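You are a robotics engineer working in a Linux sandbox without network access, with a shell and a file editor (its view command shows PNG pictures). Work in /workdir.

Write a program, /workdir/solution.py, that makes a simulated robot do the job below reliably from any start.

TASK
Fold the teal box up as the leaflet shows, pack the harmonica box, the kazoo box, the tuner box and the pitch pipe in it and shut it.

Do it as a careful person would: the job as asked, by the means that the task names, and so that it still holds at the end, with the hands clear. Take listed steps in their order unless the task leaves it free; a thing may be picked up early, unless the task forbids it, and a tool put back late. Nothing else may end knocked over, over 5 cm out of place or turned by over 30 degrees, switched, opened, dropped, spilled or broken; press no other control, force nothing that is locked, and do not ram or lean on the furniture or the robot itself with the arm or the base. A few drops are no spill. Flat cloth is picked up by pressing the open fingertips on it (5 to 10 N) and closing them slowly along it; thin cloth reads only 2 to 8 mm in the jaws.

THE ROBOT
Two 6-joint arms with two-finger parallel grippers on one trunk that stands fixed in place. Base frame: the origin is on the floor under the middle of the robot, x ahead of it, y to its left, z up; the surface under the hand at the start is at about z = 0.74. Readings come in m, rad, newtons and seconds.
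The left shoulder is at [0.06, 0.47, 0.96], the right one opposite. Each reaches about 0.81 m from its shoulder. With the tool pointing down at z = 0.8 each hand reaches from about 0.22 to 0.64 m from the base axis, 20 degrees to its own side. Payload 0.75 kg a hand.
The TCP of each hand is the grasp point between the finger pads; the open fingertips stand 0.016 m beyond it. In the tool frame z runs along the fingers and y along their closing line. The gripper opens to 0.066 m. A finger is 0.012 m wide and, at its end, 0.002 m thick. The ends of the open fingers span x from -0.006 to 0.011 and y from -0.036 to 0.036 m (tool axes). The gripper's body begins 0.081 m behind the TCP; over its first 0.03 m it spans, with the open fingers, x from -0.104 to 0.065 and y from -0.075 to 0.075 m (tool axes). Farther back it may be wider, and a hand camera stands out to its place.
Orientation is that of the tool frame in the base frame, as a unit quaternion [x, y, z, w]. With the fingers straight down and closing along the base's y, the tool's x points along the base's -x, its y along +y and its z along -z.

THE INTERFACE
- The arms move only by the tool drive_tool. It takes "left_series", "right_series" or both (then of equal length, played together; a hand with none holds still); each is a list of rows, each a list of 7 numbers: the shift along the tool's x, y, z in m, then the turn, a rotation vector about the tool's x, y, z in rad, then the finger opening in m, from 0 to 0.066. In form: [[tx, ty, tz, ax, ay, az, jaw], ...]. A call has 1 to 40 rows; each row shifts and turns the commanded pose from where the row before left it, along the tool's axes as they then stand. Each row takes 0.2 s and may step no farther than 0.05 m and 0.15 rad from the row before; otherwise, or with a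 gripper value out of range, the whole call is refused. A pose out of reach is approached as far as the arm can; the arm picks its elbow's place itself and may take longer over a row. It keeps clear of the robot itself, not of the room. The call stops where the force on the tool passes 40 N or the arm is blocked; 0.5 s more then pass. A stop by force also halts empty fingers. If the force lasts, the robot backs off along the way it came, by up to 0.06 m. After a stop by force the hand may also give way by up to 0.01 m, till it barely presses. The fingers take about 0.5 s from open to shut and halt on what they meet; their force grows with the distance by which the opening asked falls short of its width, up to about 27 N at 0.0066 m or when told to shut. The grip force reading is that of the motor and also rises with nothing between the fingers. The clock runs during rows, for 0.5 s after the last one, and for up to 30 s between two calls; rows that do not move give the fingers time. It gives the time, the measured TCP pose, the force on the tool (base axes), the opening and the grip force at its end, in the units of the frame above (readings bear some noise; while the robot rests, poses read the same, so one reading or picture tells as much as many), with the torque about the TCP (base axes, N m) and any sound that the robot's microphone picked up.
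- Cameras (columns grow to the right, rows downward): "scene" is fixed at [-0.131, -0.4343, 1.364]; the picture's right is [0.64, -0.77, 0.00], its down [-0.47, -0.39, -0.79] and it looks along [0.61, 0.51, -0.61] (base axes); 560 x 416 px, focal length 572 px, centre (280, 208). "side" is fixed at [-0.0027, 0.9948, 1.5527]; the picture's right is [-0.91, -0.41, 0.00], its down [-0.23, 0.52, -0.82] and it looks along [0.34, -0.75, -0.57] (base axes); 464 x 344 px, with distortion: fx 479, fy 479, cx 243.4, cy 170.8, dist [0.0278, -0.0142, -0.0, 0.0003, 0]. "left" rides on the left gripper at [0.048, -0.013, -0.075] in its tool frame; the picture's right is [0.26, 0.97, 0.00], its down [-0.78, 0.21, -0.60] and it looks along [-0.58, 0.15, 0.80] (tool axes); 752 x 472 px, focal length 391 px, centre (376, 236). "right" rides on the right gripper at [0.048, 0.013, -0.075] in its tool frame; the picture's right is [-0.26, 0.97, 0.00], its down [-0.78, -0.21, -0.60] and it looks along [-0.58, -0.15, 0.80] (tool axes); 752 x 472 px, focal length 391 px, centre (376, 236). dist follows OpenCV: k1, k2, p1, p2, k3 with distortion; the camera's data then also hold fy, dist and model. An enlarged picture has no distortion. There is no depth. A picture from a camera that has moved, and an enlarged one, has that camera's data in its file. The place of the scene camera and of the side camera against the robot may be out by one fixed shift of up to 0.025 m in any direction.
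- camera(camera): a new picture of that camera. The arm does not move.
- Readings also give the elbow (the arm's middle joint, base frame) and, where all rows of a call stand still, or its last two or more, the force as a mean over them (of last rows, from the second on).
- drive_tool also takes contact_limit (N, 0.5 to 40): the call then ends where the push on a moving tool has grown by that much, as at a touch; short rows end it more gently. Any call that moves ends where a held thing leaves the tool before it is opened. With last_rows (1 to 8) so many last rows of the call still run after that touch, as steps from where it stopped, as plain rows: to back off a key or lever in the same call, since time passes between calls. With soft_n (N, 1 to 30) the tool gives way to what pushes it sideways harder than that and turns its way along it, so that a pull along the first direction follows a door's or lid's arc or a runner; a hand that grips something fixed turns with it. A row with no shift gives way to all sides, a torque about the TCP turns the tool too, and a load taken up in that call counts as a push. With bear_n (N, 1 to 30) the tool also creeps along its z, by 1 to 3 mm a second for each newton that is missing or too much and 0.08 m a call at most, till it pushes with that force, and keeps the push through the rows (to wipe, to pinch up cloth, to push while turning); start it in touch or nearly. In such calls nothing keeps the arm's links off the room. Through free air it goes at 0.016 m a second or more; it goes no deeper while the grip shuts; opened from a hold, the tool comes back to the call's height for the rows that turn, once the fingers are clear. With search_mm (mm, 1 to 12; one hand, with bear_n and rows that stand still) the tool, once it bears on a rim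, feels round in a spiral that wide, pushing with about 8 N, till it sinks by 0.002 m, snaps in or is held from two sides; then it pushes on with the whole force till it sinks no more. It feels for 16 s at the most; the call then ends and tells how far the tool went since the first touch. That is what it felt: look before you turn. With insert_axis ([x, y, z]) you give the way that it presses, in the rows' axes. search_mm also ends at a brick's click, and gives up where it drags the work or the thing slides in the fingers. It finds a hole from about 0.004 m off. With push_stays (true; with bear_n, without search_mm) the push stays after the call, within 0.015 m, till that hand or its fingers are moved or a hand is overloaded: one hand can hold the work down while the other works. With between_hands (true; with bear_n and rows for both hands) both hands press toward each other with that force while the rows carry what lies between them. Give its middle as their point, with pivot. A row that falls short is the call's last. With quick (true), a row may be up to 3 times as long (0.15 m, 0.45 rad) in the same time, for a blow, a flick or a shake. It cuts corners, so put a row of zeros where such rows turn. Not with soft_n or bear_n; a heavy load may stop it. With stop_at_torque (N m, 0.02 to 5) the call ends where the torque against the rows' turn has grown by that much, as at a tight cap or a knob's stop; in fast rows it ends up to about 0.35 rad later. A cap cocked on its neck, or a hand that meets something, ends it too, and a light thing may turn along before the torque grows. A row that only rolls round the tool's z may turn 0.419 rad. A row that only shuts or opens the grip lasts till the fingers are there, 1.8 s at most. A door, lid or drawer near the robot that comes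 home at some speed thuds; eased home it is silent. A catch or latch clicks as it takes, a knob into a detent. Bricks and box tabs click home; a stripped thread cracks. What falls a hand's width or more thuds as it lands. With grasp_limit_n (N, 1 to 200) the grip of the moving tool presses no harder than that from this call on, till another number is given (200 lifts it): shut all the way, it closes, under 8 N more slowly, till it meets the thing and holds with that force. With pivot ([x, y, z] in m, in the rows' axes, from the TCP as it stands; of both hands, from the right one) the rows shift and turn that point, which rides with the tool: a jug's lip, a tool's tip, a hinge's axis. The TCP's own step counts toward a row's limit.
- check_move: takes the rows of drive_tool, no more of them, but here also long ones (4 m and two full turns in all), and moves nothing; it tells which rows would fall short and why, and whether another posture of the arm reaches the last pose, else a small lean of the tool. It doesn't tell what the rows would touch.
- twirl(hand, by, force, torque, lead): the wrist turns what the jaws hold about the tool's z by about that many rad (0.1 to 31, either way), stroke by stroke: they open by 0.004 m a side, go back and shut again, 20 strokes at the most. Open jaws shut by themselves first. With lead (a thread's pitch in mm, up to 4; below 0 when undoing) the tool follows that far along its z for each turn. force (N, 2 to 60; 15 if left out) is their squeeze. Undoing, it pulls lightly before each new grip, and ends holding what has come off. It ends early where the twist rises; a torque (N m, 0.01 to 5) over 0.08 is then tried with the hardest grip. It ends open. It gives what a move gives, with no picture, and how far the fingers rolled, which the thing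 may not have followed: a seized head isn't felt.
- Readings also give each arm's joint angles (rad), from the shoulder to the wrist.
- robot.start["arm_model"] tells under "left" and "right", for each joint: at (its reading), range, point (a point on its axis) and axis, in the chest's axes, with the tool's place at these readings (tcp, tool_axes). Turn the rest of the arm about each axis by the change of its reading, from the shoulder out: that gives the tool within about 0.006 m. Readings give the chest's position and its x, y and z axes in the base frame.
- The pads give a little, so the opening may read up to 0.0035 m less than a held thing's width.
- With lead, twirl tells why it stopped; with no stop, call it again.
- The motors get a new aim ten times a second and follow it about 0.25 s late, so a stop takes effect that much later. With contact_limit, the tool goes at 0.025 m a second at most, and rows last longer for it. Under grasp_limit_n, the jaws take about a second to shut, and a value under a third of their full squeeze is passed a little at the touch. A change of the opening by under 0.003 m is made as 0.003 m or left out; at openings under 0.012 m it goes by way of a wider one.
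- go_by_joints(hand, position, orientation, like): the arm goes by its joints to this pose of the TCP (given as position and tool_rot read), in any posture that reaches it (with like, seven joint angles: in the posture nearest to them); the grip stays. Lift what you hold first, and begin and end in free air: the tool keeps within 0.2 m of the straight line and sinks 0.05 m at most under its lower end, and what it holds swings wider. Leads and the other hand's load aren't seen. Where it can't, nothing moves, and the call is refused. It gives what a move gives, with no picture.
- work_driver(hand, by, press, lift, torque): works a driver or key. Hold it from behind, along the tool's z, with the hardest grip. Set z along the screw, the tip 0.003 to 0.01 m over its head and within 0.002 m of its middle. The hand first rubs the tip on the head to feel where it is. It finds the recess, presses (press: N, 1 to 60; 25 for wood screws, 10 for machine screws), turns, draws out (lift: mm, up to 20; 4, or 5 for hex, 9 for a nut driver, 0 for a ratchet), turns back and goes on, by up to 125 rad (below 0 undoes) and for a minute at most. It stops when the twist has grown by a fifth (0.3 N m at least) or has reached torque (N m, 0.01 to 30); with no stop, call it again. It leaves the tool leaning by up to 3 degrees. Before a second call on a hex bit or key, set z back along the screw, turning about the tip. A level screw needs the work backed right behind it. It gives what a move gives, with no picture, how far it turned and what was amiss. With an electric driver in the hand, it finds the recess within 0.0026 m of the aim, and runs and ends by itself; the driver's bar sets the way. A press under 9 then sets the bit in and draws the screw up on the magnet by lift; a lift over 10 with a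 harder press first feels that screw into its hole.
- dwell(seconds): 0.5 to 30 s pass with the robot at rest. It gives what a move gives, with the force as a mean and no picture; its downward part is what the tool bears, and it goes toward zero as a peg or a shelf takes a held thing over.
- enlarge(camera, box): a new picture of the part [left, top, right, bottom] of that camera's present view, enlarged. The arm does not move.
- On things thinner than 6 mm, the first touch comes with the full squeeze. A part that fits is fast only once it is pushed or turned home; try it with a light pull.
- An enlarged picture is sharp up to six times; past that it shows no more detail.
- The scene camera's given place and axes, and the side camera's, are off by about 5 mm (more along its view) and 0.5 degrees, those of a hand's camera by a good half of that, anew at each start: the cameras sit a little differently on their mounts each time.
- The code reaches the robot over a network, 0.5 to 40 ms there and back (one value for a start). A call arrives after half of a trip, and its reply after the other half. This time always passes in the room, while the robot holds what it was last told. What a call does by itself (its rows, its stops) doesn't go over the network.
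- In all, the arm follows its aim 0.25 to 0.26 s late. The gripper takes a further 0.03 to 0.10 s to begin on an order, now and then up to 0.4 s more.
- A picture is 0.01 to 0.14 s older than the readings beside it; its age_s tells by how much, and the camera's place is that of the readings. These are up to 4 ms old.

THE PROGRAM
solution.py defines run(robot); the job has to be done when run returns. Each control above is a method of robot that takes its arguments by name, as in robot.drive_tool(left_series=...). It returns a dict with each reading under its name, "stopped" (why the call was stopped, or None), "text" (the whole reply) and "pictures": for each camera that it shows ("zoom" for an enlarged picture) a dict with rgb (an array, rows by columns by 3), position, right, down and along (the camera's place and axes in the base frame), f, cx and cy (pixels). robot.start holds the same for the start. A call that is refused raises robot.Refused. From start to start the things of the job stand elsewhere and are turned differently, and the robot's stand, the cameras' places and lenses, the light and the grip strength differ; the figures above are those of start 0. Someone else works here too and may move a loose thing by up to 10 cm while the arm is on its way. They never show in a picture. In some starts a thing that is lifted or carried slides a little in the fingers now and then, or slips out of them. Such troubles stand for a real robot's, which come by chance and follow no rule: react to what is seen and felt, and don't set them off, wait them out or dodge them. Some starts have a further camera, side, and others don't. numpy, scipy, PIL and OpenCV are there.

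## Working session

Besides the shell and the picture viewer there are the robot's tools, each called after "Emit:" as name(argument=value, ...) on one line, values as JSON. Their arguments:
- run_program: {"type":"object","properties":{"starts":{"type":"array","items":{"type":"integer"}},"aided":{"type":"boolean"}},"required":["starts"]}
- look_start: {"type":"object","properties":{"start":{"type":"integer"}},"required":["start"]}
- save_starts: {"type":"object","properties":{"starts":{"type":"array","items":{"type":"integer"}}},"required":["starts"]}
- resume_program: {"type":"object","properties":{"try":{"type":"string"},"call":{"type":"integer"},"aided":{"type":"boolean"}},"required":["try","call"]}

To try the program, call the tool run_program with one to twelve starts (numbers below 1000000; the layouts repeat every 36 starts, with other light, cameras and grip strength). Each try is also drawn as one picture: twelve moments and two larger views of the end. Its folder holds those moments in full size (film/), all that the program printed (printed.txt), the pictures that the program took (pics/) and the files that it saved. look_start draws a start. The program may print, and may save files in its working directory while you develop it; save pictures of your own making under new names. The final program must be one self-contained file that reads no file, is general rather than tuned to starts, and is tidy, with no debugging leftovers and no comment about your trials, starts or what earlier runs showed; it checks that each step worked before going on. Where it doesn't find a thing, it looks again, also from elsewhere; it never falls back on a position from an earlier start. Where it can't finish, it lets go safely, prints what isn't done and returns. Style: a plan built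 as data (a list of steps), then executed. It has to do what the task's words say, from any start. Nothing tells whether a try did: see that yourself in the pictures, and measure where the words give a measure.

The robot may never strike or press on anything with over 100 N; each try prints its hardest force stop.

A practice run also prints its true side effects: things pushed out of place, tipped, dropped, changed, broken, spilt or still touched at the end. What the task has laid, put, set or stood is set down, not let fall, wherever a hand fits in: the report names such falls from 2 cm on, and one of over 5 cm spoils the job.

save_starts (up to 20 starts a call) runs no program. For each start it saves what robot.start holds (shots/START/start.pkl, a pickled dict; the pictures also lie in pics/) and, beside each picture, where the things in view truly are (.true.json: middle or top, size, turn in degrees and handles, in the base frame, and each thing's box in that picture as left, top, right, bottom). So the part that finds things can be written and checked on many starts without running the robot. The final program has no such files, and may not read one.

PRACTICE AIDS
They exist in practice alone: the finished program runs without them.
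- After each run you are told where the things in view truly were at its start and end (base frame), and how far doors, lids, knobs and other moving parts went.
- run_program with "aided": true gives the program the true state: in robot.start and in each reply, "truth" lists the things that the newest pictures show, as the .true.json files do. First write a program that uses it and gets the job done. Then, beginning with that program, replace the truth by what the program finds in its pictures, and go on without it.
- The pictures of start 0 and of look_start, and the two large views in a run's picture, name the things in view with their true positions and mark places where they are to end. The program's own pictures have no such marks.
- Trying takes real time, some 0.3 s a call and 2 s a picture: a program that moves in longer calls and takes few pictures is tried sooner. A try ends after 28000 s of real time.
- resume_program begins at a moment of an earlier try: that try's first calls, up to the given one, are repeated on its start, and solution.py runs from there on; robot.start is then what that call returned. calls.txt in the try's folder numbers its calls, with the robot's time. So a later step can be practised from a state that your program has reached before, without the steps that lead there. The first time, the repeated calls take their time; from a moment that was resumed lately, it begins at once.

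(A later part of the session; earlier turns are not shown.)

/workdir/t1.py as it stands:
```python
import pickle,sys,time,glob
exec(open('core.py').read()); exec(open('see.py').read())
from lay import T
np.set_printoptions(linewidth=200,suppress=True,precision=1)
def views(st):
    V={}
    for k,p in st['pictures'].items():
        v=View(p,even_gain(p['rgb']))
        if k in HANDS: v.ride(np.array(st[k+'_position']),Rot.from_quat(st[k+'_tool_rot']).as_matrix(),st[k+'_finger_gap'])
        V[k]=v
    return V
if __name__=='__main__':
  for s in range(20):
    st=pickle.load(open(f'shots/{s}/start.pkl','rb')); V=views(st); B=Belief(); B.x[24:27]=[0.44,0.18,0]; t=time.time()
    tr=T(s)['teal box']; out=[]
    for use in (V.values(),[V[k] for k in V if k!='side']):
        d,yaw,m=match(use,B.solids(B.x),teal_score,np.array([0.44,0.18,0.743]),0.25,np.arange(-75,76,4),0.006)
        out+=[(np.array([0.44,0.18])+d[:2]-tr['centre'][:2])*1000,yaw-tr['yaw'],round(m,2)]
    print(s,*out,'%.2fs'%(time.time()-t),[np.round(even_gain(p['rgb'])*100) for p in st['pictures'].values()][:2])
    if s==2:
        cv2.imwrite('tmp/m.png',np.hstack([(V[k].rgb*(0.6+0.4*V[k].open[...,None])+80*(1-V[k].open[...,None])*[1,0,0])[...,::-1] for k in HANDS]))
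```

```bash
cd /workdir && sed -n 1,460p job.py
```

```text
PARK = {'left': ([0.30, 0.42, 1.0], DOWN, OPEN), 'right': ([0.31, -0.28, 0.95], DOWN, 0.0)}
SIDE = {-1: 'left ', 1: 'right '}
STILL = (None, None, None, np.zeros(3))


class Failed(Exception):
    pass


def sin(deg):
    return np.sin(np.radians(deg))


def cos(deg):
    return np.cos(np.radians(deg))


def atan2(y, x):
    return np.degrees(np.arctan2(y, x))


def between(keys, n):
    keys = np.array(keys, float)
    return [k0 + u * (k1 - k0) for k0, k1 in zip(keys, keys[1:]) for u in np.arange(1, n + 1) / n]


def rest_after(angle):
    """Where a crease comes to rest that was bent to an angle."""
    return max(0.0, 0.595 * (angle - 14.5))


def tcp(P, R, finger=0, gap=0):
    """The TCP that brings a fingertip (-1, 1, or 0 for their middle) to P."""
    return P - R @ [0.002, finger * gap / 2, 0.016]


class Frame:
    """A place on the table; coordinates in it are in mm, its yaw in degrees."""

    def __init__(self, p, yaw, z=TABLE):
        self.p, self.yaw, self.R = np.array([p[0], p[1], z]), yaw, Rz(yaw)

    def at(self, x, y, z=0):
        return self.p + self.R @ np.array([x, y, z]) / 1000

    def local(self, p):
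        return (p - self.p) @ self.R * 1000

    def sub(self, x, y, yaw):
        return Frame(self.at(x, y), self.yaw + yaw, self.p[2])

    def solid(self, width, length, height):
        return np.array([self.at(x * width / 2, y * length / 2, z * height) for x in (-1, 1) for y in (-1, 1) for z in (0, 1)])


class Job(Rig):
    """The robot together with what it has seen."""

    def __init__(self, robot):
        super().__init__(robot)
        self.belief = Belief()
        self.gain = {name: even_gain(picture['rgb']) for name, picture in robot.start['pictures'].items()}
        self.first = {name: self.view_in(robot.start, name) for name in self.gain}
        self.board, self.goods = None, {}

    @property
    def box(self):
        x, y, yaw = self.belief.x[Belief.PLACE]
        return Frame((x, y), np.degrees(yaw))

    def angle(self, crease):
        return np.degrees(self.belief.x[Belief.ANGLES[CREASES.index(crease)]])

    def expect(self, crease, angle, spread):
        self.belief.reset(Belief.ANGLES[CREASES.index(crease)], np.radians(angle), np.radians(spread))

    def expect_box(self, frame, spread):
        self.belief.reset(Belief.PLACE, [*frame.p[:2], np.radians(frame.yaw)], spread * np.array([1, 1, 7]))

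    def gap(self, hand):
        return 1000 * self.last[hand + '_finger_gap']

    def tip(self, hand, finger=0):
        p, R = self.arm[hand].pose()
        return p - tcp(0, R, finger, self.gap(hand) / 1000)

    def view_in(self, reply, camera):
        view = View(reply['pictures'][camera], self.gain[camera])
        if camera in HANDS:
            view.ride(np.array(reply[camera + '_position']), Rot.from_quat(reply[camera + '_tool_rot']).as_matrix(),
                      reply[camera + '_finger_gap'])
            view.joints = np.array(reply[camera + '_joint angles'])[JOINTS]
            self.belief.place_camera(view, self.arm[camera], self.belief.x)
        return view

    def view(self, camera):
        self.robot.dwell(seconds=0.5)
        return self.view_in(self.note(self.robot.camera(camera=camera)), camera)

    def fixed_views(self):
        return [self.view(camera) for camera in self.gain if camera not in HANDS]

    def stir(self, shift=0.003):
        """Allow for what a push may have done to the box and to the panels that stand free."""
        raised = np.abs(self.belief.x[Belief.ANGLES]) > 0.08
        free = [raised[hangs_on(crease)].any() for crease in CREASES]
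        self.belief.loosen(Belief.PLACE, shift * np.array([1, 1, 7]))
        self.belief.loosen(Belief.ANGLES, np.where(free, 0.025, 0.003))

    def look(self, hand, *creases):
        """Fit the box to a new picture of a hand's camera; tells whether it shows the box and those creases."""
        belief, arm, view = self.belief, self.arm[hand], self.view(hand)
        fit, least = belief.fit(view, arm, belief.x, 30), {crease: 5 * belief.unsure(crease) for crease in creases}
        for crease in creases:
            if not fit.shows(crease, least[crease]):
                turned = np.eye(len(belief.x))[Belief.ANGLES[CREASES.index(crease)]]
                start = fit.x if fit.good else belief.x
                others = [belief.fit(view, arm, start + np.radians(by) * turned, 15) for by in (-50, -30, -14, 14, 30)]
                fit = max([fit] + others, key=lambda f: f.merit)
        self.shown = view, fit  #D
        if fit.good:
            belief.accept(fit)
            for h in HANDS:
                self.arm[h].offset = belief.x[Belief.ARM[h]][:6]
        return fit.good and all(fit.shows(crease, least[crease]) for crease in creases)

    def spot_box(self, views, radius, turns):
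        """Place the box roughly by its teal area."""
        box = self.box
        shift, yaw, merit = match(views, self.belief.solids(self.belief.x), teal_score, box.at(0, 0, 3), radius,
                                  np.arange(-turns, turns + 1, 4), 0.006)
        log('spot box', shift, yaw, merit)  #D
        if merit > 0.1:
            self.expect_box(Frame(box.p + shift, box.yaw + yaw), 0.02)
        return merit > 0.1

    def can(self, hand, marks):
        """Whether a hand reaches all marks with something to spare."""
        arm = self.arm[hand]
        try:
            for p, R, *_ in marks:
                arm.posture(p + 0.008 * unit(p - 0.2 * R[:, 2] - arm.shoulder), R)
        except Unreachable:
            return False
        return True

    def heading(self, hand, P):
        d = P - self.arm[hand].shoulder
        return atan2(d[1], d[0])

    def gaze(self, hand, P, height, heading=None, tilt=0):
        """Bring the open fingertips to a height (mm) from which the camera looks at P."""
        seat, axes = self.first[hand].mount
        natural = self.heading(hand, P)
        heading = natural if heading is None else heading
        for lean in range(0, 46, 5):
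            R = Rz(natural) @ Ry(-lean) @ Rz(heading - natural) @ Ry(-tilt) @ DOWN
            along, above = R @ axes[:, 2], R @ (seat - [0, 0, 0.016])
            eye = P + along * (TABLE + height / 1000 + above[2] - P[2]) / min(along[2], -0.25)
            mark = eye - R @ seat, R, OPEN
            if self.can(hand, [mark]):
                return self.go(hand, mark)
        raise Unreachable('no place to look from')

    def go(self, hand, mark):
        if self.travel(hand, mark):
            raise Failed('the %s arm was stopped on its way' % hand)

    def inspect(self, hand, spot, *creases, height=85, heading=None):
        """Look at a spot of the box till the box and those creases are seen, from elsewhere if need be."""
        for more, aside in ((0, 0), (60, 35), (130, -35), (60, 0)):
            P = self.box.at(*spot)
            self.gaze(hand, P, height + more, aside + (self.heading(hand, P) if heading is None else self.box.yaw + heading))
            if self.look(hand, *creases):
                return
            if more > 100:
                self.spot_box([self.view(hand)] + self.fixed_views(), 0.15, 40)
        raise Failed('cannot make out the ' + (' and '.join(creases) or 'box'))

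    def rise(self, hand, by=0.07):
        if self.arm[hand].lost:
            self.arm[hand].goal = self.arm[hand].q.copy()
        self.move(hand, STILL, (self.arm[hand].target()[0] + by * UP,))

    def park(self, *hands):
        for hand in hands:
            self.go(hand, PARK[hand])


# ---- finding things ----

def find_blank(job):
    job.expect_box(Frame((0.44, 0.18), 0), 0.1)
    if not job.spot_box(job.first.values(), 0.25, 76):
        job.park('right', 'left')
        if not job.spot_box([job.view(hand) for hand in HANDS] + job.fixed_views(), 0.35, 76):
            raise Failed('no blank in view')


SURVEY = {'left': [((0, -60), 190, 0, 0), ((40, -110), 140, 50, -10), ((-40, 130), 170, 115, 0), ((-90, -60), 130, -50, -10),
                   ((-60, 100), 130, -110, 0), ((0, -120), 100, 0, 20)],
          'right': [((0, -90), 190, 0, 10), ((60, -130), 140, -55, 0), ((-60, -130), 140, 55, 0), ((0, -150), 90, 0, 25),
                    ((-60, -140), 130, 100, 0)]}


def calibrate(job, hand):
    """See the blank from several sides, which shows where it lies and where the hand truly is."""
    job.park(*(other for other in HANDS if other != hand))
    seen = 0
    for spot, height, aside, tilt in SURVEY[hand]:
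        P = job.box.at(*spot)
        try:
            job.gaze(hand, P, height, job.heading(hand, P) + aside, tilt)
        except Unreachable:
            log('unreachable view', spot)  #D
            continue
        seen += job.look(hand) or (job.spot_box([job.view(hand)], 0.15, 20) and job.look(hand))
    if seen < 3:
        raise Failed('the %s camera does not find the blank' % hand)


def find_board(job):
    def place(views, board, radius, yaws, cell):
        shift, yaw, merit = match(views, [board.solid(300, 130, 8)], board_score, board.at(0, 0, 8), radius, yaws, cell)
        log('board', shift, yaw, merit)  #D
        if merit < 0.1:
            raise Failed('no board in view')
        return Frame(board.p + shift, board.yaw + yaw)
    board = place(list(job.first.values()) + job.fixed_views(), Frame((0.46, -0.14), 0), 0.2, np.arange(-90, 90, 6), 0.006)
    views = []
    for x in (-70, 70):
        job.gaze('right', board.at(x, 0), 190, tilt=-5)
        views.append(job.view('right'))
    job.board = place(views, board, 0.06, np.arange(-14, 15, 2), 0.003)
    job.park('right')
    job.report_board()  #D


def board_edge(job, x):
    """How far toward the box the board reaches near an x."""
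    rim = np.array(between([job.board.at(u, v) for u, v in rectangle(-150, 150, -65, 65) + [(-150, -65)]], 30))
    return (rim[:, 1] - 2 * np.maximum(np.abs(rim[:, 0] - x) - 0.11, 0)).max()


# ---- moving the box ----

def prod(job, hand, P, z, push=0, pace=None):
    """The shut fingertips over a point, leaning as much as the reach asks."""
    far = np.linalg.norm((P - job.arm[hand].shoulder)[:2])
    R = Rz(job.heading(hand, P)) @ Ry(-np.degrees(np.arcsin(np.clip((far - 0.57) / 0.2, 0, 0.68)))) @ DOWN
    return tcp(P + UP * z / 1000, R), R, 0, -push * UP, pace


def hold(job, hand, P, push):
    job.go(hand, prod(job, hand, P, 70))
    job.move(hand, prod(job, hand, P, 11))
    job.settle(hand)
    job.move(hand, prod(job, hand, P, 4, pace=0.004), prod(job, hand, P, 4, push))


def draw_near(job):
    """Slide the blank by the least way that brings its near side within easy reach."""
    def handy(box, spare):
        fork = side_fork(job, -1, box.sub(spare, -spare, 0))
        return job.can('left', [fork.mark(1, u, 3.5, lean, 60) for u, lean in ((10, -10), (32, 42))])
    for _ in range(3):
        job.inspect('left', (0, -60), height=130)
        box = job.box
        if handy(box, 14):
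            return
        outline = np.vstack(job.belief.solids(job.belief.x))
        low = np.minimum([0.2, board_edge(job, 0.42) + 0.012] - outline.min(0)[:2], 0)
        high = np.maximum([0.59, job.board.p[1] + 0.685] - outline.max(0)[:2], 0)
        shifts = sorted((np.array([x, y]) for x in np.arange(-0.2, 0.05, 0.01) for y in np.arange(-0.1, 0.2, 0.01)),
                        key=lambda d: np.linalg.norm(d) + 10 * np.linalg.norm(d - np.clip(d, low, high)))
        goal = next(F for F in (Frame(box.p[:2] + d, box.yaw) for d in shifts) if handy(F, 24))
        log('drag', box.p[:2], goal.p[:2], low, high)  #D
        hold(job, 'left', box.p, 12)
        job.move('left', *[prod(job, 'left', P, 4, 12) for P in between([box.p, goal.p], 11)])
        job.rise('left')
        job.expect_box(goal, 0.012)
    raise Failed('the blank does not slide')


def carry(job, goal):
    """Take the box by its near side and set it at a goal, unless it is there."""
    def on(F, r, gap, lift=0):
        fork = side_fork(job, -1, F)
        u, z = fork.face(angle, r)
        return fork.mark(0, u + 1.5, z + lift, angle - 90, gap)
    for attempt in range(4):
        job.inspect('left', (-80, 0, 20), 'left side', height=100, heading=-90)
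        box, angle = job.box, job.angle('left side')
        if np.linalg.norm(box.p - goal.p) < 0.006 + 0.003 * attempt and abs(box.yaw - goal.yaw) < 2.5 + attempt:
            return
        job.go('left', on(box, 75, 36))
        job.move('left', on(box, 55, 36))
        job.settle('left')
        job.move('left', on(box, 24, 36))
        job.move('left', on(box, 24, 0), on(box, 24, 0), grasp_limit_n=200)
        way = [Frame(k[:2], k[2]) for k in between([(*box.p[:2], box.yaw), (*goal.p[:2], goal.yaw)], 8)]
        job.move('left', *[on(F, 24, 0, 3) for F in [box] + way], on(goal, 24, 0), step=0.015)
        job.move('left', on(goal, 24, 36), on(goal, 24, 36), on(goal, 75, 36))
        job.stir()
        job.expect_box(goal, 0.008)
    raise Failed('the box does not stay where it is set')


def front_place(job, outward=0):
    """Where both hands reach the front, clear of the board and of what stands beyond the lid."""
    y = min(max(0.195, board_edge(job, 0.38) + 0.2), job.board.p[1] + 0.378)
    return Frame((min(0.375, 0.2 + 0.92 * y) + outward, y), 0)


def lid_place(job):
    return Frame((0.43, max(0.12, board_edge(job, 0.43) + 0.095)), 0)


def packing_place(job):
    return Frame((0.36, max(0.09, board_edge(job, 0.34) + 0.12)), -20)


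# ---- creasing ----

TAPER = 0.079


class Fork:
    """The left hand astride a crease. The frame's x points inward, and a lean over 0 tips the wrist that way."""

    def __init__(self, job, frame, flip, length=48.5, need=1):
        self.job, self.F, self.flip, self.length, self.need = job, frame, flip, length, need

    def mark(self, finger, u, z, lean, gap, jaw=None, push=(0, 0), pace=None):
        R = self.F.R @ Ry(lean) @ Rz(-90 * self.flip) @ DOWN
        return (tcp(self.F.at(u, 0, z), R, finger * self.flip, gap / 1000), R, np.clip(gap if jaw is None else jaw, 0, 66) / 1000,
                self.F.R @ [push[0], 0, -push[1]], pace)

    def tip(self, finger):
        return self.F.local(self.job.tip('left', finger * self.flip))[[0, 2]]

    def move(self, *marks, **options):
        return self.job.move('left', *marks, **options)

    @staticmethod
    def face(angle, r):
        """A point of the panel's outer face."""
        return np.array([-r * cos(angle) - 1.5 * sin(angle), 1.5 + r * sin(angle) - 1.5 * cos(angle)])

    def span(self, u, angle, lean):
        """Opening at which the outer finger touches the panel, the inner one standing at u."""
        d = self.face(angle, np.linspace(0, self.length, 100)) - [[u], [3.5]]
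        depth, width = np.array([sin(lean), cos(lean)]) @ d, np.array([-cos(lean), sin(lean)]) @ d
        return (width - TAPER * depth)[depth >= min(0, depth[-1])].max()

    def lean_for(self, u, angle, depth):
        d = self.face(angle, self.length) - [u, 3.5]
        return atan2(d[1], -d[0]) - np.degrees(np.arcsin(min(1, depth / np.hypot(*d))))

    def stand(self, u, lean, press):
        """Set the inner finger down and press; gives the push to ask for from now on."""
        self.job.go('left', self.mark(1, u, 62, lean, 66))
        self.move(self.mark(1, u, 11, lean, 66))
        self.job.settle('left')
        self.move(self.mark(1, u, 3.5, lean, 66, pace=0.004), self.mark(1, u, 3.5, lean, 66, push=(0, press)))
        self.job.touched = self.tip(1)[1] - 3.2  #D
        self.F.p[2] += np.clip(self.tip(1)[1] - 3.2, -4, 4) / 1000
        self.move(self.mark(1, u, 3.5, lean, 66, push=(0, press)))
        return press + np.clip(press + 6 - self.job.last['left_ft_force'][2], -5, 5)

    def stroke(self, start, goal):
        """Catch the edge on the outer finger and roll about the inner one; gives the angle that should remain."""
        edge = self.face(start, self.length)
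        depth, lean0 = max(edge[1] - 3.5, -1), np.interp(start, [2, 12], [-2.3, 0])
        press = self.stand(61 + edge[0], lean0, 17 * self.need)
        u = self.tip(1)[0]
        g = self.span(u, start, lean0)
        jaws = 62.9, g - 3, g - 6.1, g - np.interp(start, [12, 30], [9.2, 6.1])
        self.move(*[self.mark(1, u, 3.5, lean0, max(jaw, g), jaw, (2, press)) for jaw in jaws],
                  grasp_limit_n=self.need * np.interp(start, [3, 12, 30], [10, 7, 6]))
        log('    touch z %.1f press %.0f F %.0f u %.1f gap %.1f of %.1f grip %.0f' % (self.job.touched, press, self.job.last['left_ft_force'][2], self.tip(1)[0] - u, self.job.gap('left'), g, self.job.last['left_grip_force']))  #D
        self.F = self.F.sub(self.tip(-1)[0] - (u - g + 0.7) if start < 25 else self.tip(1)[0] - u, 0, 0)
        u = self.tip(1)[0]
        angles = np.r_[np.arange(start, goal, 2), goal]
        leans = np.array([self.lean_for(u, a, depth) for a in angles])
        leans -= (leans[0] - lean0) * np.clip(1 - (angles - start) / 30, 0, 1)
        way = np.array([(a, lean, self.span(u, a, lean)) for a, lean in zip(angles, leans)])
        way = way[np.logical_and.accumulate((leans <= 42) & (angles <= leans + 86))]
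        cost = np.r_[0, np.cumsum(np.maximum(np.abs(np.diff(way[:, 1])) / 4, np.diff(way[:, 0]) / 6))]
        rows = zip(*[np.interp(np.linspace(0, cost[-1], int(np.ceil(cost[-1])) + 1)[1:], cost, column) for column in way.T])
        self.move(*[self.mark(1, u, 3.5, lean, g, g - np.interp(a, [30, 70, 110], [16, 8, 3]), (2, press + 0.05 * lean), 0.04)
                    for a, lean, g in rows])
        self.job.state('  fold %.0f' % way[-1, 0], 'gap %.1f of %.1f' % (self.job.gap('left'), way[-1, 2]))  #D
        rest, u = rest_after(way[-1, 0]), self.tip(1)[0]
        back = [w for w in way[::-3] if w[0] >= rest - 8]
        self.move(*[self.mark(1, u, 3.5, lean, min(66, g + 2), None, (0, np.interp(a, [rest, rest + 20], [3, 8])))
                    for a, lean, g in back], self.mark(1, u, 11, back[-1][1], min(66, back[-1][2] + 4)))
        self.move((None, None, OPEN), (self.job.arm['left'].target()[0] + 0.05 * UP,))
        return rest

    def lay(self, start, goal):
        """Take the panel by its edge, bear down on it and lay it over; gives the angle that should remain."""
        r, lean0, rest = self.length - 9, max(-10, start - 86), rest_after(goal)

        def lean(a):
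            return np.clip(a - 84, lean0, np.interp(a, [150, 170], [42, 20]))

        def on(a, push, gap=2):
            return self.mark(-1, *self.face(a, r), lean(a), gap, gap if gap > 2 else 0, push)

        def load(a):
            return np.interp(a, [75, 100, 130, 145, 165], [1, 4, 5, 6, 3]), np.interp(a, [70, 95, 125, 145], [5, 14, 15, 20])

        def ease(a):
            return 0, load(a)[1] * np.interp(a, [rest, rest + 25, goal], [0.2, 0.65, 0.8])

        self.job.go('left', self.mark(0, self.face(start, self.length)[0] + 3, self.length + 14, lean0, 36))
        self.move(self.mark(0, *(self.face(start, r) + [1.5, 0]), lean0, 30))
        self.job.settle('left')
        self.move(on(start, (0, 0)), on(start, (0, 0)), grasp_limit_n=200)
        self.move(*[on(a, load(a)) for a in np.linspace(start, 132, 14)])
        self.move(*[on(a, load(a), np.interp(a, [132, 138], [6, 15])) for a in np.linspace(132, goal, 10)])
        self.job.state('  laid %.0f' % goal)  #D
        self.move(*[on(a, ease(a), 15) for a in np.linspace(goal, 134, 5)], on(132, ease(132)), on(132, ease(132)))
        self.move(*[on(a, ease(a)) for a in np.linspace(132, rest, 12)])
        self.move(self.mark(0, *self.face(rest, r), lean(rest), 36), self.mark(0, 0, self.length + 20, 0, 36))
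        return rest


def side_fork(job, sx, box):
    return Fork(job, box.sub(96.5 * sx, 0, 90 + 90 * sx), -sx)


def crease(job, name, fork_at, stroked, wanted, farthest=125, laid=0):
    """Bend a panel, stroke by stroke and at last by laying it over, till it stays at the wanted angle."""
    for _ in range(12):
        fork = fork_at(job.box)
        spot = job.box.local(fork.F.at(-10, 0, 15))
        job.inspect('left', spot, name, heading=fork.F.yaw - job.box.yaw - 90 * fork.flip)
        fork, angle = fork_at(job.box), job.angle(name)
        if angle >= wanted:
            return
        if angle < stroked:
            rest = fork.stroke(0, 38) if angle < 3.5 else fork.stroke(angle, farthest)
        else:
            rest, laid, wanted = fork.lay(angle, laid), min(laid + 6, 172), wanted - 1.5
        job.stir()
        job.expect(name, max(angle, rest - 5), 9)
        if 'side' in name and rest > 70:
            for ear in ('front ear', 'back ear'):
                job.expect(name.replace('side', ear), -4, 6)
    raise Failed('the %s does not stay bent' % name)


def raise_side(job, sx):
    crease(job, SIDE[sx] + 'side', lambda box: side_fork(job, sx, box), 54, 77, laid=152)


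def bend_wall_top(job):
    job.expect('inner wall', job.angle('inner wall'), 1.5)
```

```bash
cd /workdir && sed -n 461,910p job.py
```

```text
    crease(job, 'wall top', lambda box: Fork(job, box.sub(0, -124.6, 90), 1, 53.7), 11, 11, 88)


def fold_wing(job, sx):
    crease(job, SIDE[sx] + 'lid wing', lambda box: Fork(job, box.sub(92.5 * sx, 211, 90 + 90 * sx), -sx, 39.5, 1.1), 50, 86, laid=166)


def fold_flap(job):
    crease(job, 'lid flap', lambda box: Fork(job, box.sub(0, 267.5, -90), -1, 39.8, 1.3), 48, 48, 108)


# ---- the ears and the front ----

def swing_ear(job, sx):
    """Grip a front ear from above and swing it in, while the right hand holds the blank."""
    name, wall = SIDE[sx] + 'front ear', SIDE[sx] + 'side'

    def on(a, gap, higher=0):
        def axes(tilt, a):
            up, inward = np.array([sx * cos(tilt), 0, sin(tilt)]), np.array([-sx * sin(tilt), 0, cos(tilt)])
            return up, np.array([0, -cos(a), 0]) + sin(a) * inward
        tilt = np.interp(a, [-8, 70], [side, min(side + 3, 86)])
        up, x = axes(np.interp(a, [-8, 70], [87, tilt]), min(a, 145))
        R = box.R @ np.array([sx * x, np.cross(-up, sx * x), -up]).T
        up, out = axes(tilt, a)
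        return tcp(box.at(*([sx * 96.5, -73.3, 1.5 + higher] + 29 * up + 35 * out)), R), R, gap / 1000

    for goal in (155, 160, 165, None):
        job.inspect('left', (sx * 85, -85, 25), name, wall, height=100, heading=-60)
        box, start, side = job.box, job.angle(name), job.angle(wall)
        if start > 68:
            return job.park('left')
        if goal is None:
            raise Failed('the %s springs back' % name)
        job.park('left')
        hold(job, 'right', box.at(-sx * 70, -165), 10)
        job.go('left', on(start, 36, 45))
        job.move('left', on(start, 36, 24))
        job.settle('left')
        job.move('left', on(start, 36, -3), on(start, 36), on(start, 0), on(start, 0), on(start, 0, 4), grasp_limit_n=200)
        job.move('left', *[on(a, 0, 4) for a in np.linspace(start, goal, 24)])
        job.state('  swung', 'gap %.1f' % job.gap('left'))  #D
        rest = rest_after(goal)
        job.move('left', *[on(a, 0, 4) for a in np.linspace(goal, rest, 10)])
        job.move('left', on(rest, 0), on(rest, 26), on(rest, 26), on(rest, 26, 45))
        job.park('left')
        job.rise('right')
        job.park('right')
        job.stir()
        job.expect(name, rest - 5, 12)


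def front_section(wall, top, inner, r):
    """Outer face of the front wall, the wall top and the inner wall up to r, in the front's section."""
    p, points = np.array([0, 1.5]), []
    for angle, length in ((wall, 48.1), (wall + top, 6.9), (wall + top + inner, r)):
        along, out = np.array([-cos(angle), sin(angle)]), np.array([-sin(angle), -cos(angle)])
        points += [p + 1.5 * out + u * length * along for u in np.linspace(0, 1, 25)]
        p = p + length * along
    return np.array(points)


def push_front_over(job, box):
    """The right fingertips take the front up and over while the left hand holds the floor down."""
    F, leaning = box.sub(-62, -76.5, 90), box.R @ Rx(-25) @ Rz(-90) @ DOWN

    def anchor(z, push=0, pace=None):
        return tcp(box.at(-45, 15, z), leaning), leaning, 0, -push * UP, pace

    def on(u, z, tilt, push=(0, 0), corner=1):
        R = F.R @ Rz(-12) @ Ry(-tilt) @ Rz(180) @ DOWN
        return F.at(u, 0, z) - R @ [0.002 + 0.005 * corner, 0, 0.016], R, 0, F.R @ [push[0], 0, -push[1]]

    def under(wall, top, inner, depth, tilt, inward=0, down=0):
        total = wall + top + inner
        slope, corner = min(180 - total, 73 + tilt), np.sign(180 - tilt - total)
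        spot = front_section(wall, top, inner, 46.8)[-1] - (depth + 5 - 5 * corner) * np.array([cos(slope), sin(slope)])
        return on(*spot, tilt, (inward, down), corner)

    def follow(keys):
        for pair in zip(keys, keys[1:]):
            job.move('right', *[under(*key) for key in between(pair, 6)])
            job.state('  up %d,%d' % tuple(pair[1][:2]))  #D

    job.go('left', anchor(90))
    job.move('left', anchor(11))
    job.settle('left')
    job.move('left', anchor(4, pace=0.004), anchor(4, 20))
    wall, top = job.angle('front wall'), job.angle('wall top') + job.angle('inner wall')
    job.go('right', on(front_section(wall, top, 0, 46.8)[-1, 0] - 14, 70, 25))
    while True:
        edge = front_section(wall, top, 0, 46.8)[-1]
        depth = min(20, edge[1] - 6)
        job.move('right', on(edge[0] - 14, edge[1] - depth, 25))
        job.settle('right')
        first = (wall, top, 0, depth, 25, 0, 0)
        job.move('right', under(*first))
        if depth > 17:
            break
        follow([first, (wall + 14, top + 19, 9, depth, 28, 2, -2), (42, top + 18, 8, depth, 30, 2, -1), (16, top + 2, 0, depth, 25, 0, 0)])
        wall, top = 15, top + 2
        job.move('right', on(*(front_section(wall, top, 0, 46.8)[-1] - [20, depth]), 25))
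        job.cam('left')  #D
    follow([first, (wall + 26, top + 16, 6, depth, 32, 4, -1), (88, top + 16, 6, depth, 45, 4, 0), (88, 55, 9, depth, 43, 3, 4),
            (89, 86, 10, depth, 40, 1, 8)])


def curl_inner_wall(job, box):
    """The left hand takes the front over from the right one, rolls the inner wall down and squeezes it home."""
    fork = Fork(job, box.sub(62, -76.5, 90), 1)

    def on(inner, lean, clear, down, higher=0):
        P = front_section(90, 90, inner, 30)
        d = (P - P[-1]).T
        depth, width = np.array([sin(lean), cos(lean)]) @ d, np.array([-cos(lean), sin(lean)]) @ d
        span = (width - TAPER * depth)[depth >= -1].max()
        return fork.mark(1, P[-1, 0], P[-1, 1] + higher, lean, span + max(clear, 0), span + clear, (0, down))

    def astride(lean, gap, z, jaw, down=0):
        depth = (51 - z) / cos(lean) - gap * sin(lean)
        return fork.mark(1, -1.5 + (gap + TAPER * depth) * cos(lean) - depth * sin(lean), z, lean, gap, jaw, (0, down))

    keys = [(8, -6, 8, 0), (18, -4, 5, 7), (32, 0, -2, 8), (52, 9, -4, 6)]
    fork.move(STILL, (box.at(-30, 45, 85),), (box.at(62, 45, 90),), (box.at(62, 20, 100), fork.mark(0, 0, 0, 5, 0)[1], 0.04))
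    fork.move(on(*keys[0], 35), on(*keys[0], 14))
    job.settle('left')
    fork.move(on(*keys[0]), *[on(*key) for key in between(keys[:3], 5)], grasp_limit_n=200)
    job.state('  taken', 'gap %.1f' % job.gap('left'))  #D
    job.rise('right', 0.012)
    job.move('right', (job.arm['right'].target()[0] + box.R @ [-0.02, -0.07, 0.04],))
    job.park('right')
    fork.move(*[on(*key) for key in between(keys[2:], 5)])
    for _ in range(5):
        job.state('  curl', 'gap %.1f' % job.gap('left'))  #D
        gap = job.gap('left')
        if gap < 12:
            break
        fork.move(astride(16, gap + 3, 8, gap + 3), astride(16, gap + 3, 8, gap + 3))
        fork.move(*[astride(16 - 11 * u, max(9, gap - 12 * u), 8 + 4 * u, 0) for u in np.linspace(0, 1, 7)])
    home = job.gap('left') < 12
    fork.move(astride(5, job.gap('left'), 10, 0), astride(16, job.gap('left'), 8, 0, 6))
    p, R = job.arm['left'].target()
    fork.move((p, R, 0.016, np.zeros(3)), (p, R, 0.03), (p, R, 0.05), (p + 0.07 * UP, fork.mark(0, 0, 0, 0, 0)[1]))
    return home


def close_front(job):
    job.inspect('left', (0, -130, 10), 'wall top', heading=0)
    box = job.box
    push_front_over(job, box)
    home = curl_inner_wall(job, box)
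    job.stir()
    for name, angle, spread in (('front wall', 90, 2), ('wall top', 84, 4), ('inner wall', 96, 4), ('left side', 89, 2),
                                ('right side', 89, 2), ('left front ear', 90, 1), ('right front ear', 90, 1)):
        job.expect(name, angle, spread)
    job.inspect('left', (0, -75, 30), 'front wall', height=110, heading=0)
    if not home or job.angle('front wall') < 82:
        raise Failed('the inner wall is not in its slots')


def seat_tabs(job):
    """Press the wall top flat, which drives the tabs home."""
    box = job.box
    R = box.R @ Rz(-90) @ DOWN

    def on(x, z, push=0, pace=None):
        return tcp(box.at(x, -72.5, z), R), R, 0, -push * UP, pace
    for x in (53, -53):
        job.go('left', on(x, 80))
        job.move('left', on(x, 59))
        job.settle('left')
        job.move('left', on(x, 51, pace=0.004), on(x, 51, 30), on(x, 51, 30))
        job.state('  pressed', 'tip %s F %s' % (box.local(job.tip('left')).round(1), job.last['left_ft_force']))  #D
        job.rise('left', 0.03)
    job.stir(0.001)
    job.expect('wall top', 89, 2)
    job.expect('inner wall', 91, 2)


def pin(job, box, x):
    """The right fingertips hold the box down by its wall top."""
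    R = box.R @ Rz(75) @ Ry(-40) @ DOWN

    def on(z, push=0, pace=None):
        return box.at(x, -73, z) - R @ [0.007, 0, 0.016], R, 0, -push * UP, pace
    job.go('right', on(91))
    job.move('right', on(59))
    job.settle('right')
    job.move('right', on(51, pace=0.004), on(51, 15))
    job.state('  pinned', 'tip %s F %s' % (box.local(job.tip('right')).round(1), job.last['right_ft_force']))  #D


def unpin(job):
    job.rise('right', 0.06)
    job.park('right')


def sweep_ear(job, sx):
    """Push a back ear round with the shut fingertips."""
    name = SIDE[sx] + 'back ear'

    def on(a, z=33, clear=0):
        along, out = np.array([-sx * sin(a), cos(a)]), np.array([sx * cos(a), sin(a)])
        R = box.R @ DOWN
        return tcp(box.at(*(np.array([96.5 * sx, 73.3]) + 38 * along + (12 + clear) * out), z), R), R, 0

    for goal in (166, 170, 174, None):
        job.inspect('left', (sx * 85, 80, 25), name, height=100, heading=-60)
        box, start = job.box, job.angle(name)
        if start > 81:
            return
        if goal is None:
            raise Failed('the %s springs back' % name)
        pin(job, box, 20)
        job.go('left', on(start, 85, 7))
        job.move('left', on(start, 56, 7))
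        job.settle('left')
        job.move('left', on(start, 33, 7), *[on(a) for a in np.linspace(start, goal, 2 + int((goal - start) / 9))])
        job.state('  swept')  #D
        job.move('left', *[on(a) for a in np.linspace(goal, 82, 8)], on(82, 85))
        unpin(job)
        job.stir()
        job.expect(name, 86, 10)


# ---- the back and the lid ----

def back_section(wall, lid, flap, r, off=1.5):
    """A point r along the flap, off from its middle toward its outer face, in the box's y and z."""
    def along(a):
        return np.array([cos(a), sin(a)])
    return [76.5, 1.5] + 48 * along(wall) + 143 * along(wall + lid) + r * along(wall + lid + flap) + off * along(wall + lid + flap - 90)


def raise_back(job):
    """Lift the lid by its flap, then get the fingertips under it and push the back wall upright."""
    job.inspect('left', (0, 250, 20), 'lid flap', height=110, heading=0)
    box, flap = job.box, job.angle('lid flap')
    fork, R = Fork(job, box.sub(0, 0, -90), -1), box.R @ Rx(-50) @ Rz(-90) @ DOWN

    def on(wall, lid, bent, gap, r=20):
        y, z = back_section(wall, lid, bent, r, 0)
        return fork.mark(0, -y, z, wall + lid + bent - 90, gap)

    def under(wall, radius, push=0):
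        P = box.at(10, 76.5 + radius * cos(wall), 1.5 + radius * sin(wall))
        return P - R @ [-0.005, 0, 0.016], R, 0, box.R @ [0, -push * sin(wall), push * cos(wall)]

    pin(job, box, 10)
    y, held = back_section(0, 0, flap, 22, 0)[0], max(flap, 58)
    job.go('left', fork.mark(0, -y, 90, -25, 50))
    fork.move(fork.mark(0, -y, 55, -25, 50))
    job.settle('left')
    fork.move(fork.mark(0, 3 - y, 22, -25, 50))
    fork.move(on(0, 0, held, 0), on(0, 0, held, 0), grasp_limit_n=200)
    keys = [(0, 0, held), (22, 8, flap), (62, 6, flap - 10), (24, 0, flap)]
    fork.move(*[on(*key, 0) for key in between(keys[:3], 6)], holding=True)
    job.state('  lifted', 'gap %.1f' % job.gap('left'))  #D
    fork.move(*[on(*key, 0) for key in between(keys[2:], 6)], on(24, 0, flap, 45), on(24, 0, flap, 45), on(24, 0, flap, 45, 70))
    job.state('  lowered')  #D
    job.go('left', under(32, 270))
    job.move('left', under(12, 215), under(12, 170))
    job.move('left', *[under(*key) for key in between([(12, 170, 0), (50, 170, 2), (96, 168, 2)], 6)])
    job.state('  upright')  #D
    job.move('left', *[under(*key) for key in between([(96, 168, 2), (30, 170, 0)], 8)], under(30, 240))
    job.park('left')
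    unpin(job)
    job.stir()
    job.expect('back wall', 33, 8)
    job.expect('lid', 1, 4)
    job.inspect('right', (0, 60, 30), 'back wall', height=130)


def shut_lid(job):
    """The left hand brings the lid over; the right one bends the flap in and presses the lid home."""
    job.inspect('right', (0, 60, 30), 'back wall', height=130)
    job.park('right')
    box, flap, x = job.box, job.angle('lid flap'), -20
    R, across = box.R @ Rx(40) @ DOWN, np.array([cos(40), sin(40)])

    def left(P, push=(0, 0, 0), pace=None, tilt=40, jaw=0.06):
        Q = box.R @ Rx(-tilt) @ Rz(90) @ DOWN
        return tcp(box.at(*P), Q), Q, jaw, box.R @ push, pace

    def on_lid(wall, lid, clear=0):
        a = wall + lid
        tilt = np.interp(a, [100, 140], [55, 48])
        spot = back_section(wall, lid, 0, -28, 1.5 + 5 * abs(cos(a - tilt)) + clear)
        return left((38, *spot), 2 * np.array([0, -sin(a), cos(a)]), None, tilt, 0)

    def right(middle, push=(0, 0)):
        return tcp(box.at(x, *middle), R), R, 0.031, box.R @ [0, *push]

    def astride(lid, bent, inward=0, down=0, clear=0):
        return right(back_section(90, lid, bent, 19) + 16.5 * across + clear * np.array([-sin(40), cos(40)]), (inward, -down))

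    def tuck(keys, more=0):
        job.both(*zip(*[(left((x, 82 - more, 42), (0, -key[2], 0)), astride(*key)) for key in between(keys, 4)]))
        job.state('  tuck', 'left %.1f miss %s' % (box.local(job.tip('left'))[1], (1000 * box.R.T @ (job.arm['right'].target()[0] - job.arm['right'].pose()[0])).round(1)))  #D
        return 1000 * (job.arm['right'].pose()[0] - job.arm['right'].target()[0])[2]

    def pressing(y, z, gap, down):
        Q = box.R @ Rx(22) @ DOWN
        return tcp(box.at(x, y, z), Q, 1, gap / 1000), Q, gap / 1000, -down * UP, 0.005

    pin(job, box, 20)
    start = on_lid(24, 0)
    job.go('left', (start[0] + box.R @ [0, 0.05, 0.09], *start[1:3]))
    job.move('left', (start[0] + box.R @ [0, 0.03, 0],), start)
    job.move('left', *[on_lid(*key) for key in between([(24, 0), (60, 4), (90, 10), (90, 53)], 5)])
    job.state('  over')  #D
    job.move('right', STILL, (job.arm['right'].target()[0] + box.R @ [0, -0.04, 0.025],), right((-130, 130)), astride(54, flap, clear=18))
    job.settle('right')
    job.move('right', astride(54, flap), astride(55, flap + 8, 0, 1), astride(56, flap + 16, 1, 2))
    job.state('  both')  #D
    job.move('left', on_lid(90, 54, 20), left((35, 70, 140)), left((20, 110, 80)), left((x, 100, 42)))
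    job.settle('left')
    job.move('left', left((x, 82, 42), pace=0.006))
    job.state('  behind')  #D
    tuck([(56, flap + 16, 1, 2), (60, 92, 4, 3), (66, 118, 6, 3)])
    more = np.clip(box.local(job.tip('left'))[1] - 83, 0, 8)
    for _ in range(3):
        if tuck([(66, 118, 6, 3), (76, 114, 6, 3), (81, 104, 5, 3)], more) < 5:
            break
        more += 3
        tuck([(78, 110, 5, 3), (66, 118, 6, 2)], more)
    job.both([left((x, 82, 42))], [pressing(-37, 75, 31, 2), pressing(-38, 75, 46, 2), pressing(-39, 75, 62, 2), pressing(-39, 75, 62, 2)])
    job.state('  opened')  #D
    job.both([left((x, 82, 42), pace=0.001), left((x, 79, 42), (0, -2, 0), 0.001)], [pressing(-42, 51, 62, 8)])
    job.state('  pressed', 'tip %s' % box.local(job.tip('right', 1)).round(1))  #D
    job.move('left', left((x, 100, 42)), left((0, 110, 100)))
    job.rise('right', 0.06)
    job.park('left', 'right')
    job.stir()
    for name, angle in (('back wall', 89), ('lid', 92), ('lid flap', 87), ('left lid wing', 90), ('right lid wing', 90)):
        job.expect(name, angle, 3)
    for hand in HANDS:
        job.inspect(hand, (0, 0, 30), height=200)
        job.park(hand)


# ---- the goods ----

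# Width, length and height in mm, the colour to go by, and the place in the box.
GOODS = {'tuner box': ((44, 62, 22), hue_score(220, 22), (-46, 30)),
         'pitch pipe': ((48, 48, 19), black_score, (-46, -33)),
         'kazoo box': ((30, 100, 22), hue_score(57, 14), (7, 2)),
         'harmonica box': ((34, 108, 23), hue_score(0, 18), (53, 2))}


def resting_at(job, p, yaw):
    """The frame of a thing that lies at p: on the board, in the box or on the table."""
    if (np.abs(job.board.local(p)[:2]) < [160, 75]).all():
        return Frame(p, yaw, TABLE + 0.008)
    return Frame(p, yaw, TABLE + 0.003 * (np.abs(job.box.local(p)[:2]) < [96, 76]).all())


def spot_good(job, name, views, near, radius, turns, cell):
    """Where a thing is in the views, or None."""
    size, score, _ = GOODS[name]
    solid, yaws = near.solid(*size), np.arange(-turns, turns + 1, 1500 * cell)
    if name == 'pitch pipe':
        solid, yaws = np.array([near.at(24 * cos(a), 24 * sin(a), z) for a in range(0, 360, 15) for z in (0, size[2])]), [0]
    shift, yaw, merit = match(views, [solid], score, near.at(0, 0, size[2]), radius, yaws, cell)
    found = resting_at(job, near.p + shift, near.yaw + yaw)
    job.report_good(name, found, merit, cell)  #D
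    return found if merit > 0.15 else None


def find_good(job, name):
    """Look over the board and round about it, then closely at the thing."""
    size = GOODS[name][0]
    for wide in (0, 1, 2):
        if wide or name not in job.goods:
            spots = [job.board.at(x, y) for x in (-90, 90) for y in ((-90, 90) if wide else (0,))] + [job.box.p] * (wide > 1)
            views = []
            for P in spots:
                job.gaze('right', P, 190 + 30 * wide, tilt=-5)
                views.append(job.view('right'))
            for other in GOODS:
                job.goods[other] = spot_good(job, other, views, resting_at(job, job.board.p, 0), 0.2 + 0.1 * wide, 90, 0.004)
        for _ in range(3):
            near = job.goods[name]
            if near is None:
                break
            heading = job.heading('right', near.p)
            near = Frame(near.p, heading - 90 if size[0] == size[1] else (near.yaw - heading + 160) % 180 - 160 + heading, near.p[2])
            job.gaze('right', near.at(0, 0, size[2]), 105, near.yaw + 90, -10)
            view = job.view('right')
            found = spot_good(job, name, [view], near, 0.12, 90, 0.004)
            job.goods[name] = found = found and spot_good(job, name, [view], found, 0.012, 9, 0.001)
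            if found and np.linalg.norm(found.p - near.p) < 0.02 and abs(found.yaw - near.yaw) < 20:
                return found
    raise Failed('cannot find the ' + name)


def pack(job, name):
    size, _, spot = GOODS[name]

    def on(F, z, gap, pace=None):
        R = F.R @ Rx(tilt) @ Rz(90) @ DOWN
        return tcp(F.at(0, 0, 8 + z), R), R, min(66, gap) / 1000, None, pace

    here = find_good(job, name)
    there = job.box.sub(*spot, 0)
    there.p[2] += 0.003
    for tilt in range(0, 46, 3):
        if job.can('right', [on(F, z, 0) for F in (here, there) for z in (0, 75)]):
            break
    wide, loose = size[0] + 24, size[0] + 5
    job.go('right', on(here, 70, wide))
    job.move('right', on(here, 25, wide))
    job.settle('right')
    job.move('right', on(here, 0, wide, 0.012))
    job.move('right', on(here, 0, 0), on(here, 0, 0), grasp_limit_n=200)
    job.state('  gripped', '%s tilt %d gap %.1f grip %.0f' % (name, tilt, job.gap('right'), job.last['right_grip_force']))  #D
    job.move('right', on(here, 70, 0), holding=True)
    job.go('right', on(there, 75, 0))
    job.cam('right')  #D
    job.move('right', on(there, 30, 0), holding=True)
    job.settle('right')
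    job.move('right', on(there, 5, 0, 0.012), on(there, 0, 0, 0.003), holding=True)
    job.move('right', on(there, 0, loose), on(there, 0, loose), on(there, 25, loose, 0.012), on(there, 80, loose))
    job.gaze('right', there.at(0, 0, size[2]), 120, there.yaw + 90, -15)
    if not spot_good(job, name, [job.view('right')], there, 0.03, 30, 0.002):
        raise Failed('the %s is not in the box' % name)


# What is done, where the box has to stand for it, and how.
PLAN = [
    ('find the blank', None, find_blank),
    ('sight the left hand', None, calibrate, 'left'),
    ('sight the right hand', None, calibrate, 'right'),
    ('find the board', None, find_board),
    ('draw the blank near', None, draw_near),
    ('raise the left side', None, raise_side, -1),
    ('raise the right side', lambda job: front_place(job, 0.018), raise_side, 1),
    ('turn the left front ear in', front_place, swing_ear, -1),
    ('turn the right front ear in', None, swing_ear, 1),
    ('bend the wall top', None, bend_wall_top),
    ('raise the front wall and roll the inner wall over', None, close_front),
    ('press the tabs home', None, seat_tabs),
    ('turn the left back ear in', lid_place, sweep_ear, -1),
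    ('turn the right back ear in', None, sweep_ear, 1),
    ('fold the left wing', None, fold_wing, -1),
    ('fold the right wing', None, fold_wing, 1),
    ('fold the flap', None, fold_flap),
    ('raise the back wall', packing_place, raise_back),
    *[('pack the ' + name, None, pack, name) for name in GOODS],
    ('shut the lid', None, shut_lid)]
```

```bash
cd /workdir && cat dev.py exp.py t2.py
```

```text
import pickle,os,traceback,time
_P=dict(kv.split('=') for kv in os.environ.get('PAR','').split())
def PAR(k,v): return float(_P.get(k,v))
LOG=open('log.txt','w')
def log(*a):
    print(*[np.round(x,3) if isinstance(x,(np.ndarray,float,np.floating)) else x for x in a],file=LOG); LOG.flush()
SH={'left side':'LS','right side':'RS','front wall':'FW','back wall':'BW','left front ear':'LF','right front ear':'RF','left back ear':'LB','right back ear':'RB','wall top':'WT','inner wall':'IW','lid':'LID','lid flap':'FL','left lid wing':'LW','right lid wing':'RW'}
RESCUE=True
class Dev(Job):
    def __init__(s,robot):
        s.truth={}; s.cur=set(); s.seen={}; s.n=0; s.local=getattr(robot,'local',False) is True; s.rec=[]
        Job.__init__(s,robot)
    def note(s,r):
        for t in r.get('truth',[]): s.truth[t['name']]=t
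        if 'truth' in r: s.cur={t['name'] for t in r['truth']}
        if r['stopped']: log('   STOP',r['stopped'][:110])
        for l in r['text'].split('\n'):
            if l.startswith(('heard','TOUCH','CLICK')): log('   SOUND',l[:120])
        return Job.note(s,r)
    def cam(s,c):
        if not s.local: s.view(c)
    def view(s,c):
        v=Job.view(s,c); s.n+=1
        if s.local:
            v.crossings=lambda at,normal,reach:np.zeros((len(at),4)); return v
        s.rec.append(dict(camera=c,reply={k:x for k,x in s.last.items() if k not in('pictures','text')},picture={k:x for k,x in s.last['pictures'][c].items() if k!='rgb'},x=s.belief.x.copy(),P=s.belief.P.astype(np.float32)))
        return v
    def dump(s):
        if not s.local: pickle.dump(dict(rec=s.rec,gain=s.gain,start={k:x for k,x in s.robot.start.items() if k!='pictures'}),open('rec.pkl','wb'))
    def true_x(s):
        x=s.belief.x.copy()
        if 'teal box' in s.cur: t=s.truth['teal box']; x[24:27]=[*t['centre'][:2],np.radians(t['yaw'])]
        for k,n in enumerate(CREASES):
            if 'teal box '+n in s.cur: x[27+k]=np.radians(s.truth['teal box '+n]['now'])
        return x
    def state(s,tag,extra=''):
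        o=[]
        if 'teal box' in s.truth:
            t=s.truth['teal box']; at=np.array([t['centre'][0]*1000,t['centre'][1]*1000,t['yaw']])
            if np.abs(at-s.seen.get('at',0)).max()>2: s.seen['at']=at; o.append('box %d,%d,%d'%tuple(at))
            if t['tilt']: o.append('tilt%d'%t['tilt'])
        for k,v in SH.items():
            if 'teal box '+k in s.truth:
                a=s.truth['teal box '+k]['now']
                if abs(a-s.seen.get(v,0))>2.5: s.seen[v]=a; o.append('%s=%.0f'%(v,a))
        log('%.0f'%s.last['clock'],tag,*o,extra)
    def look(s,hand,*creases):
        if s.local: s.belief.x=s.true_x()
        ok=Job.look(s,hand,*creases); view,fit=s.shown
        if s.local: s.belief.x=s.true_x(); s.belief.x[:24]=0; s.arm['left'].offset=s.arm['right'].offset=np.zeros(6)
        else: s.rec[-1].update(creases=creases,ok=ok)
        d=s.true_x()-s.belief.x if 'teal box' in s.cur else 0*fit.x; e=-np.degrees(d[27:41]); sd=np.degrees(np.sqrt(np.diag(fit.P))[27:41])
        arm=s.arm[hand]; G=np.zeros((3,47)); G[:,Belief.ARM[hand].start:Belief.ARM[hand].start+6]=arm.jacobian(arm.q)[2][:3]; G[:2,24:26]=-np.eye(2)
        s.state('look%d %s%s %d/%d'%(s.n,hand[0],'' if ok else ' BAD' if not fit.good else ' UNSEEN',fit.found.sum(),len(fit.found)),
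            '| '+' '.join('%s=%.0f~%.1f'%(SH[c],s.angle(c),sd[CREASES.index(c)]) for c in creases)+' sd%.1f'%(1000*np.sqrt(np.diag(G@fit.P@G.T).max()))+
            (' err %.0f,%.0f,%.0f '%(-1000*d[24],-1000*d[25],-np.degrees(d[26]))+' '.join('%s%+.0f'%(SH[c],x) for c,x in zip(CREASES,e) if abs(x)>(2 if c in creases else 6)) if 'teal box' in s.cur and not s.local else ''))
        if RESCUE and ok and not s.local and 'teal box' in s.cur and s.last['clock']>60:
            for c in creases:
                k=CREASES.index(c)
                if abs(e[k])>7: log('   RESCUE',c); s.expect(c,s.angle(c)-e[k],2)
        return ok
    def report_board(s):
        if 'goods board' in s.truth:
            t=s.truth['goods board']; log('board at',s.board.p[:2],s.board.yaw,'err',1000*(s.board.p[:2]-t['centre'][:2]),(s.board.yaw-t['yaw'])%180-90,'edge',board_edge(s,0.375))
    def report_good(s,name,F,merit,cell):
        t=s.truth.get(name)
        log('   spot%d %s cell %d merit %.2f'%(s.n,name,cell*1000,merit),*(('err',(1000*(F.p[:2]-t['centre'][:2])).round(0),round((F.yaw-t['yaw'])%180-90),'z',t['centre'][2],'tilt',t['tilt']) if t else (F.p,F.yaw)))
_find_board,_spot_good=find_board,spot_good
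def local_board(job):
    t=job.truth['goods board']; job.board=Frame(t['centre'],t['yaw']+90)
    for x in (-70,70): job.gaze('right',job.board.at(x,0),190,tilt=-5)
    job.park('right'); job.report_board()
def spot_good(job,name,views,near,*a):
    if not job.local: return _spot_good(job,name,views,near,*a)
    t=job.truth[name]; return resting_at(job,np.array(t['centre']),near.yaw if 'pipe' in name else near.yaw+(t['yaw']-near.yaw)%180-90)
def run(robot):
    job=Dev(robot); plan=list(enumerate(PLAN))
    if job.local and 'setup' in globals(): plan=setup(job,plan)
    try:
        for k,(what,place,step,*args) in plan[:int(PAR('last',LAST))+1]:
            if job.local and step is find_board: step=local_board
            job.seen.clear(); job.state('== %d %s'%(k,what))
            if place: carry(job,place(job))
            step(job,*args); job.dump()
        job.seen.clear(); job.state('== END')
    except Exception as e:
        log('FAILED',' | '.join('%s:%d'%(f.name,f.lineno) for f in traceback.extract_tb(e.__traceback__)),repr(e)[:400]); job.seen.clear(); job.state('== END')
    job.dump()
    for h in HANDS: log(h,1000*job.belief.x[Belief.ARM[h]].round(4))
LAST=99
def setup(job,plan):
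    job.robot.setfold(LS=77,RS=PAR('rs',77),LF=78); job.note(job.robot.dwell(seconds=0.5)); job.belief.x=job.true_x(); local_board(job); job.stir()
    job.robot.trace=1
    return plan[8:9]
from t1 import *
def overlay(v,at,good):
    im=np.ascontiguousarray(np.clip(v.rgb,0,255).astype(np.uint8)[...,::-1])
    for (u,w),g in zip(at,good): cv2.circle(im,(int(round(u)),int(round(w))),2,(0,255,0) if g else (0,0,255),-1)
    return im
if __name__=='__main__':
    d,s=sys.argv[1],int(sys.argv[2])
    st=pickle.load(open(f'shots/{s}/start.pkl','rb')); V=views(st); B=Belief(); B.x[24:27]=[0.44,0.18,0]
    sh,yaw,m=match(V.values(),B.solids(B.x),teal_score,np.array([0.44,0.18,0.743]),0.25,np.arange(-75,76,4),0.006)
    B.x[24:27]+=[*sh[:2],np.radians(yaw)]; arms={h:Arm(h,st) for h in HANDS}; tr=T(s)['teal box']
    rec=[r for r in pickle.load(open(d+'/rec.pkl','rb')) if 'cam' in r]
    files=sorted(f for f in glob.glob(d+'/pics/*.png') if '/000_' not in f); ims=[]
    for r,f in zip(rec,files):
        h=r['cam']
        if h not in HANDS: continue
        t=time.time(); pic=dict(r['pic'],rgb=cv2.imread(f)[...,::-1]); rd=r['read']; arm=arms[h]
        v=View(pic,even_gain(st['pictures'][h]['rgb'])); v.ride(np.array(rd[h+'_position']),Rot.from_quat(rd[h+'_tool_rot']).as_matrix(),rd[h+'_finger_gap'])
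        v.joints=np.array(rd[h+'_joint angles'])[JOINTS]; v.teal_maps=v.teal()
        x,P,good,piece,at=B.fit(v,arm,B.x.copy(),30)
        chi=(x-B.x)@np.linalg.solve(B.P,x-B.x)
        if good.mean()>0.6:
            B.x,B.P=x,P; B.x[41:]=0; B.P[41:]=0; B.P[:,41:]=0; B.P[41:,41:]=Belief().P[41:,41:]
        # sd of tip relative to box
        Jq=arm.jacobian(v.joints)[2][:3]; G=np.zeros((3,47)); G[:,B.ARM[h].start:B.ARM[h].start+6]=Jq; G[:2,24:26]=-np.eye(2)
        print(h[0],len(good),'%.2f'%good.mean(),'chi %.0f'%chi,'box',(x[24:26]-tr['centre'][:2])*1000,'%.1f'%(np.degrees(x[26])-tr['yaw']),'dq',x[B.ARM[h]]*1000,'sd',np.sqrt(np.diag(G@P@G.T))*1000,'%.2fs'%(time.time()-t))
        ims.append(overlay(v,at,good))
    k=[int(a) for a in sys.argv[3:]] or [0,1,2,3]
    cv2.imwrite('tmp/m.png',np.vstack([np.hstack([ims[k[i]],ims[k[i+1]]]) for i in (0,2)]))
```

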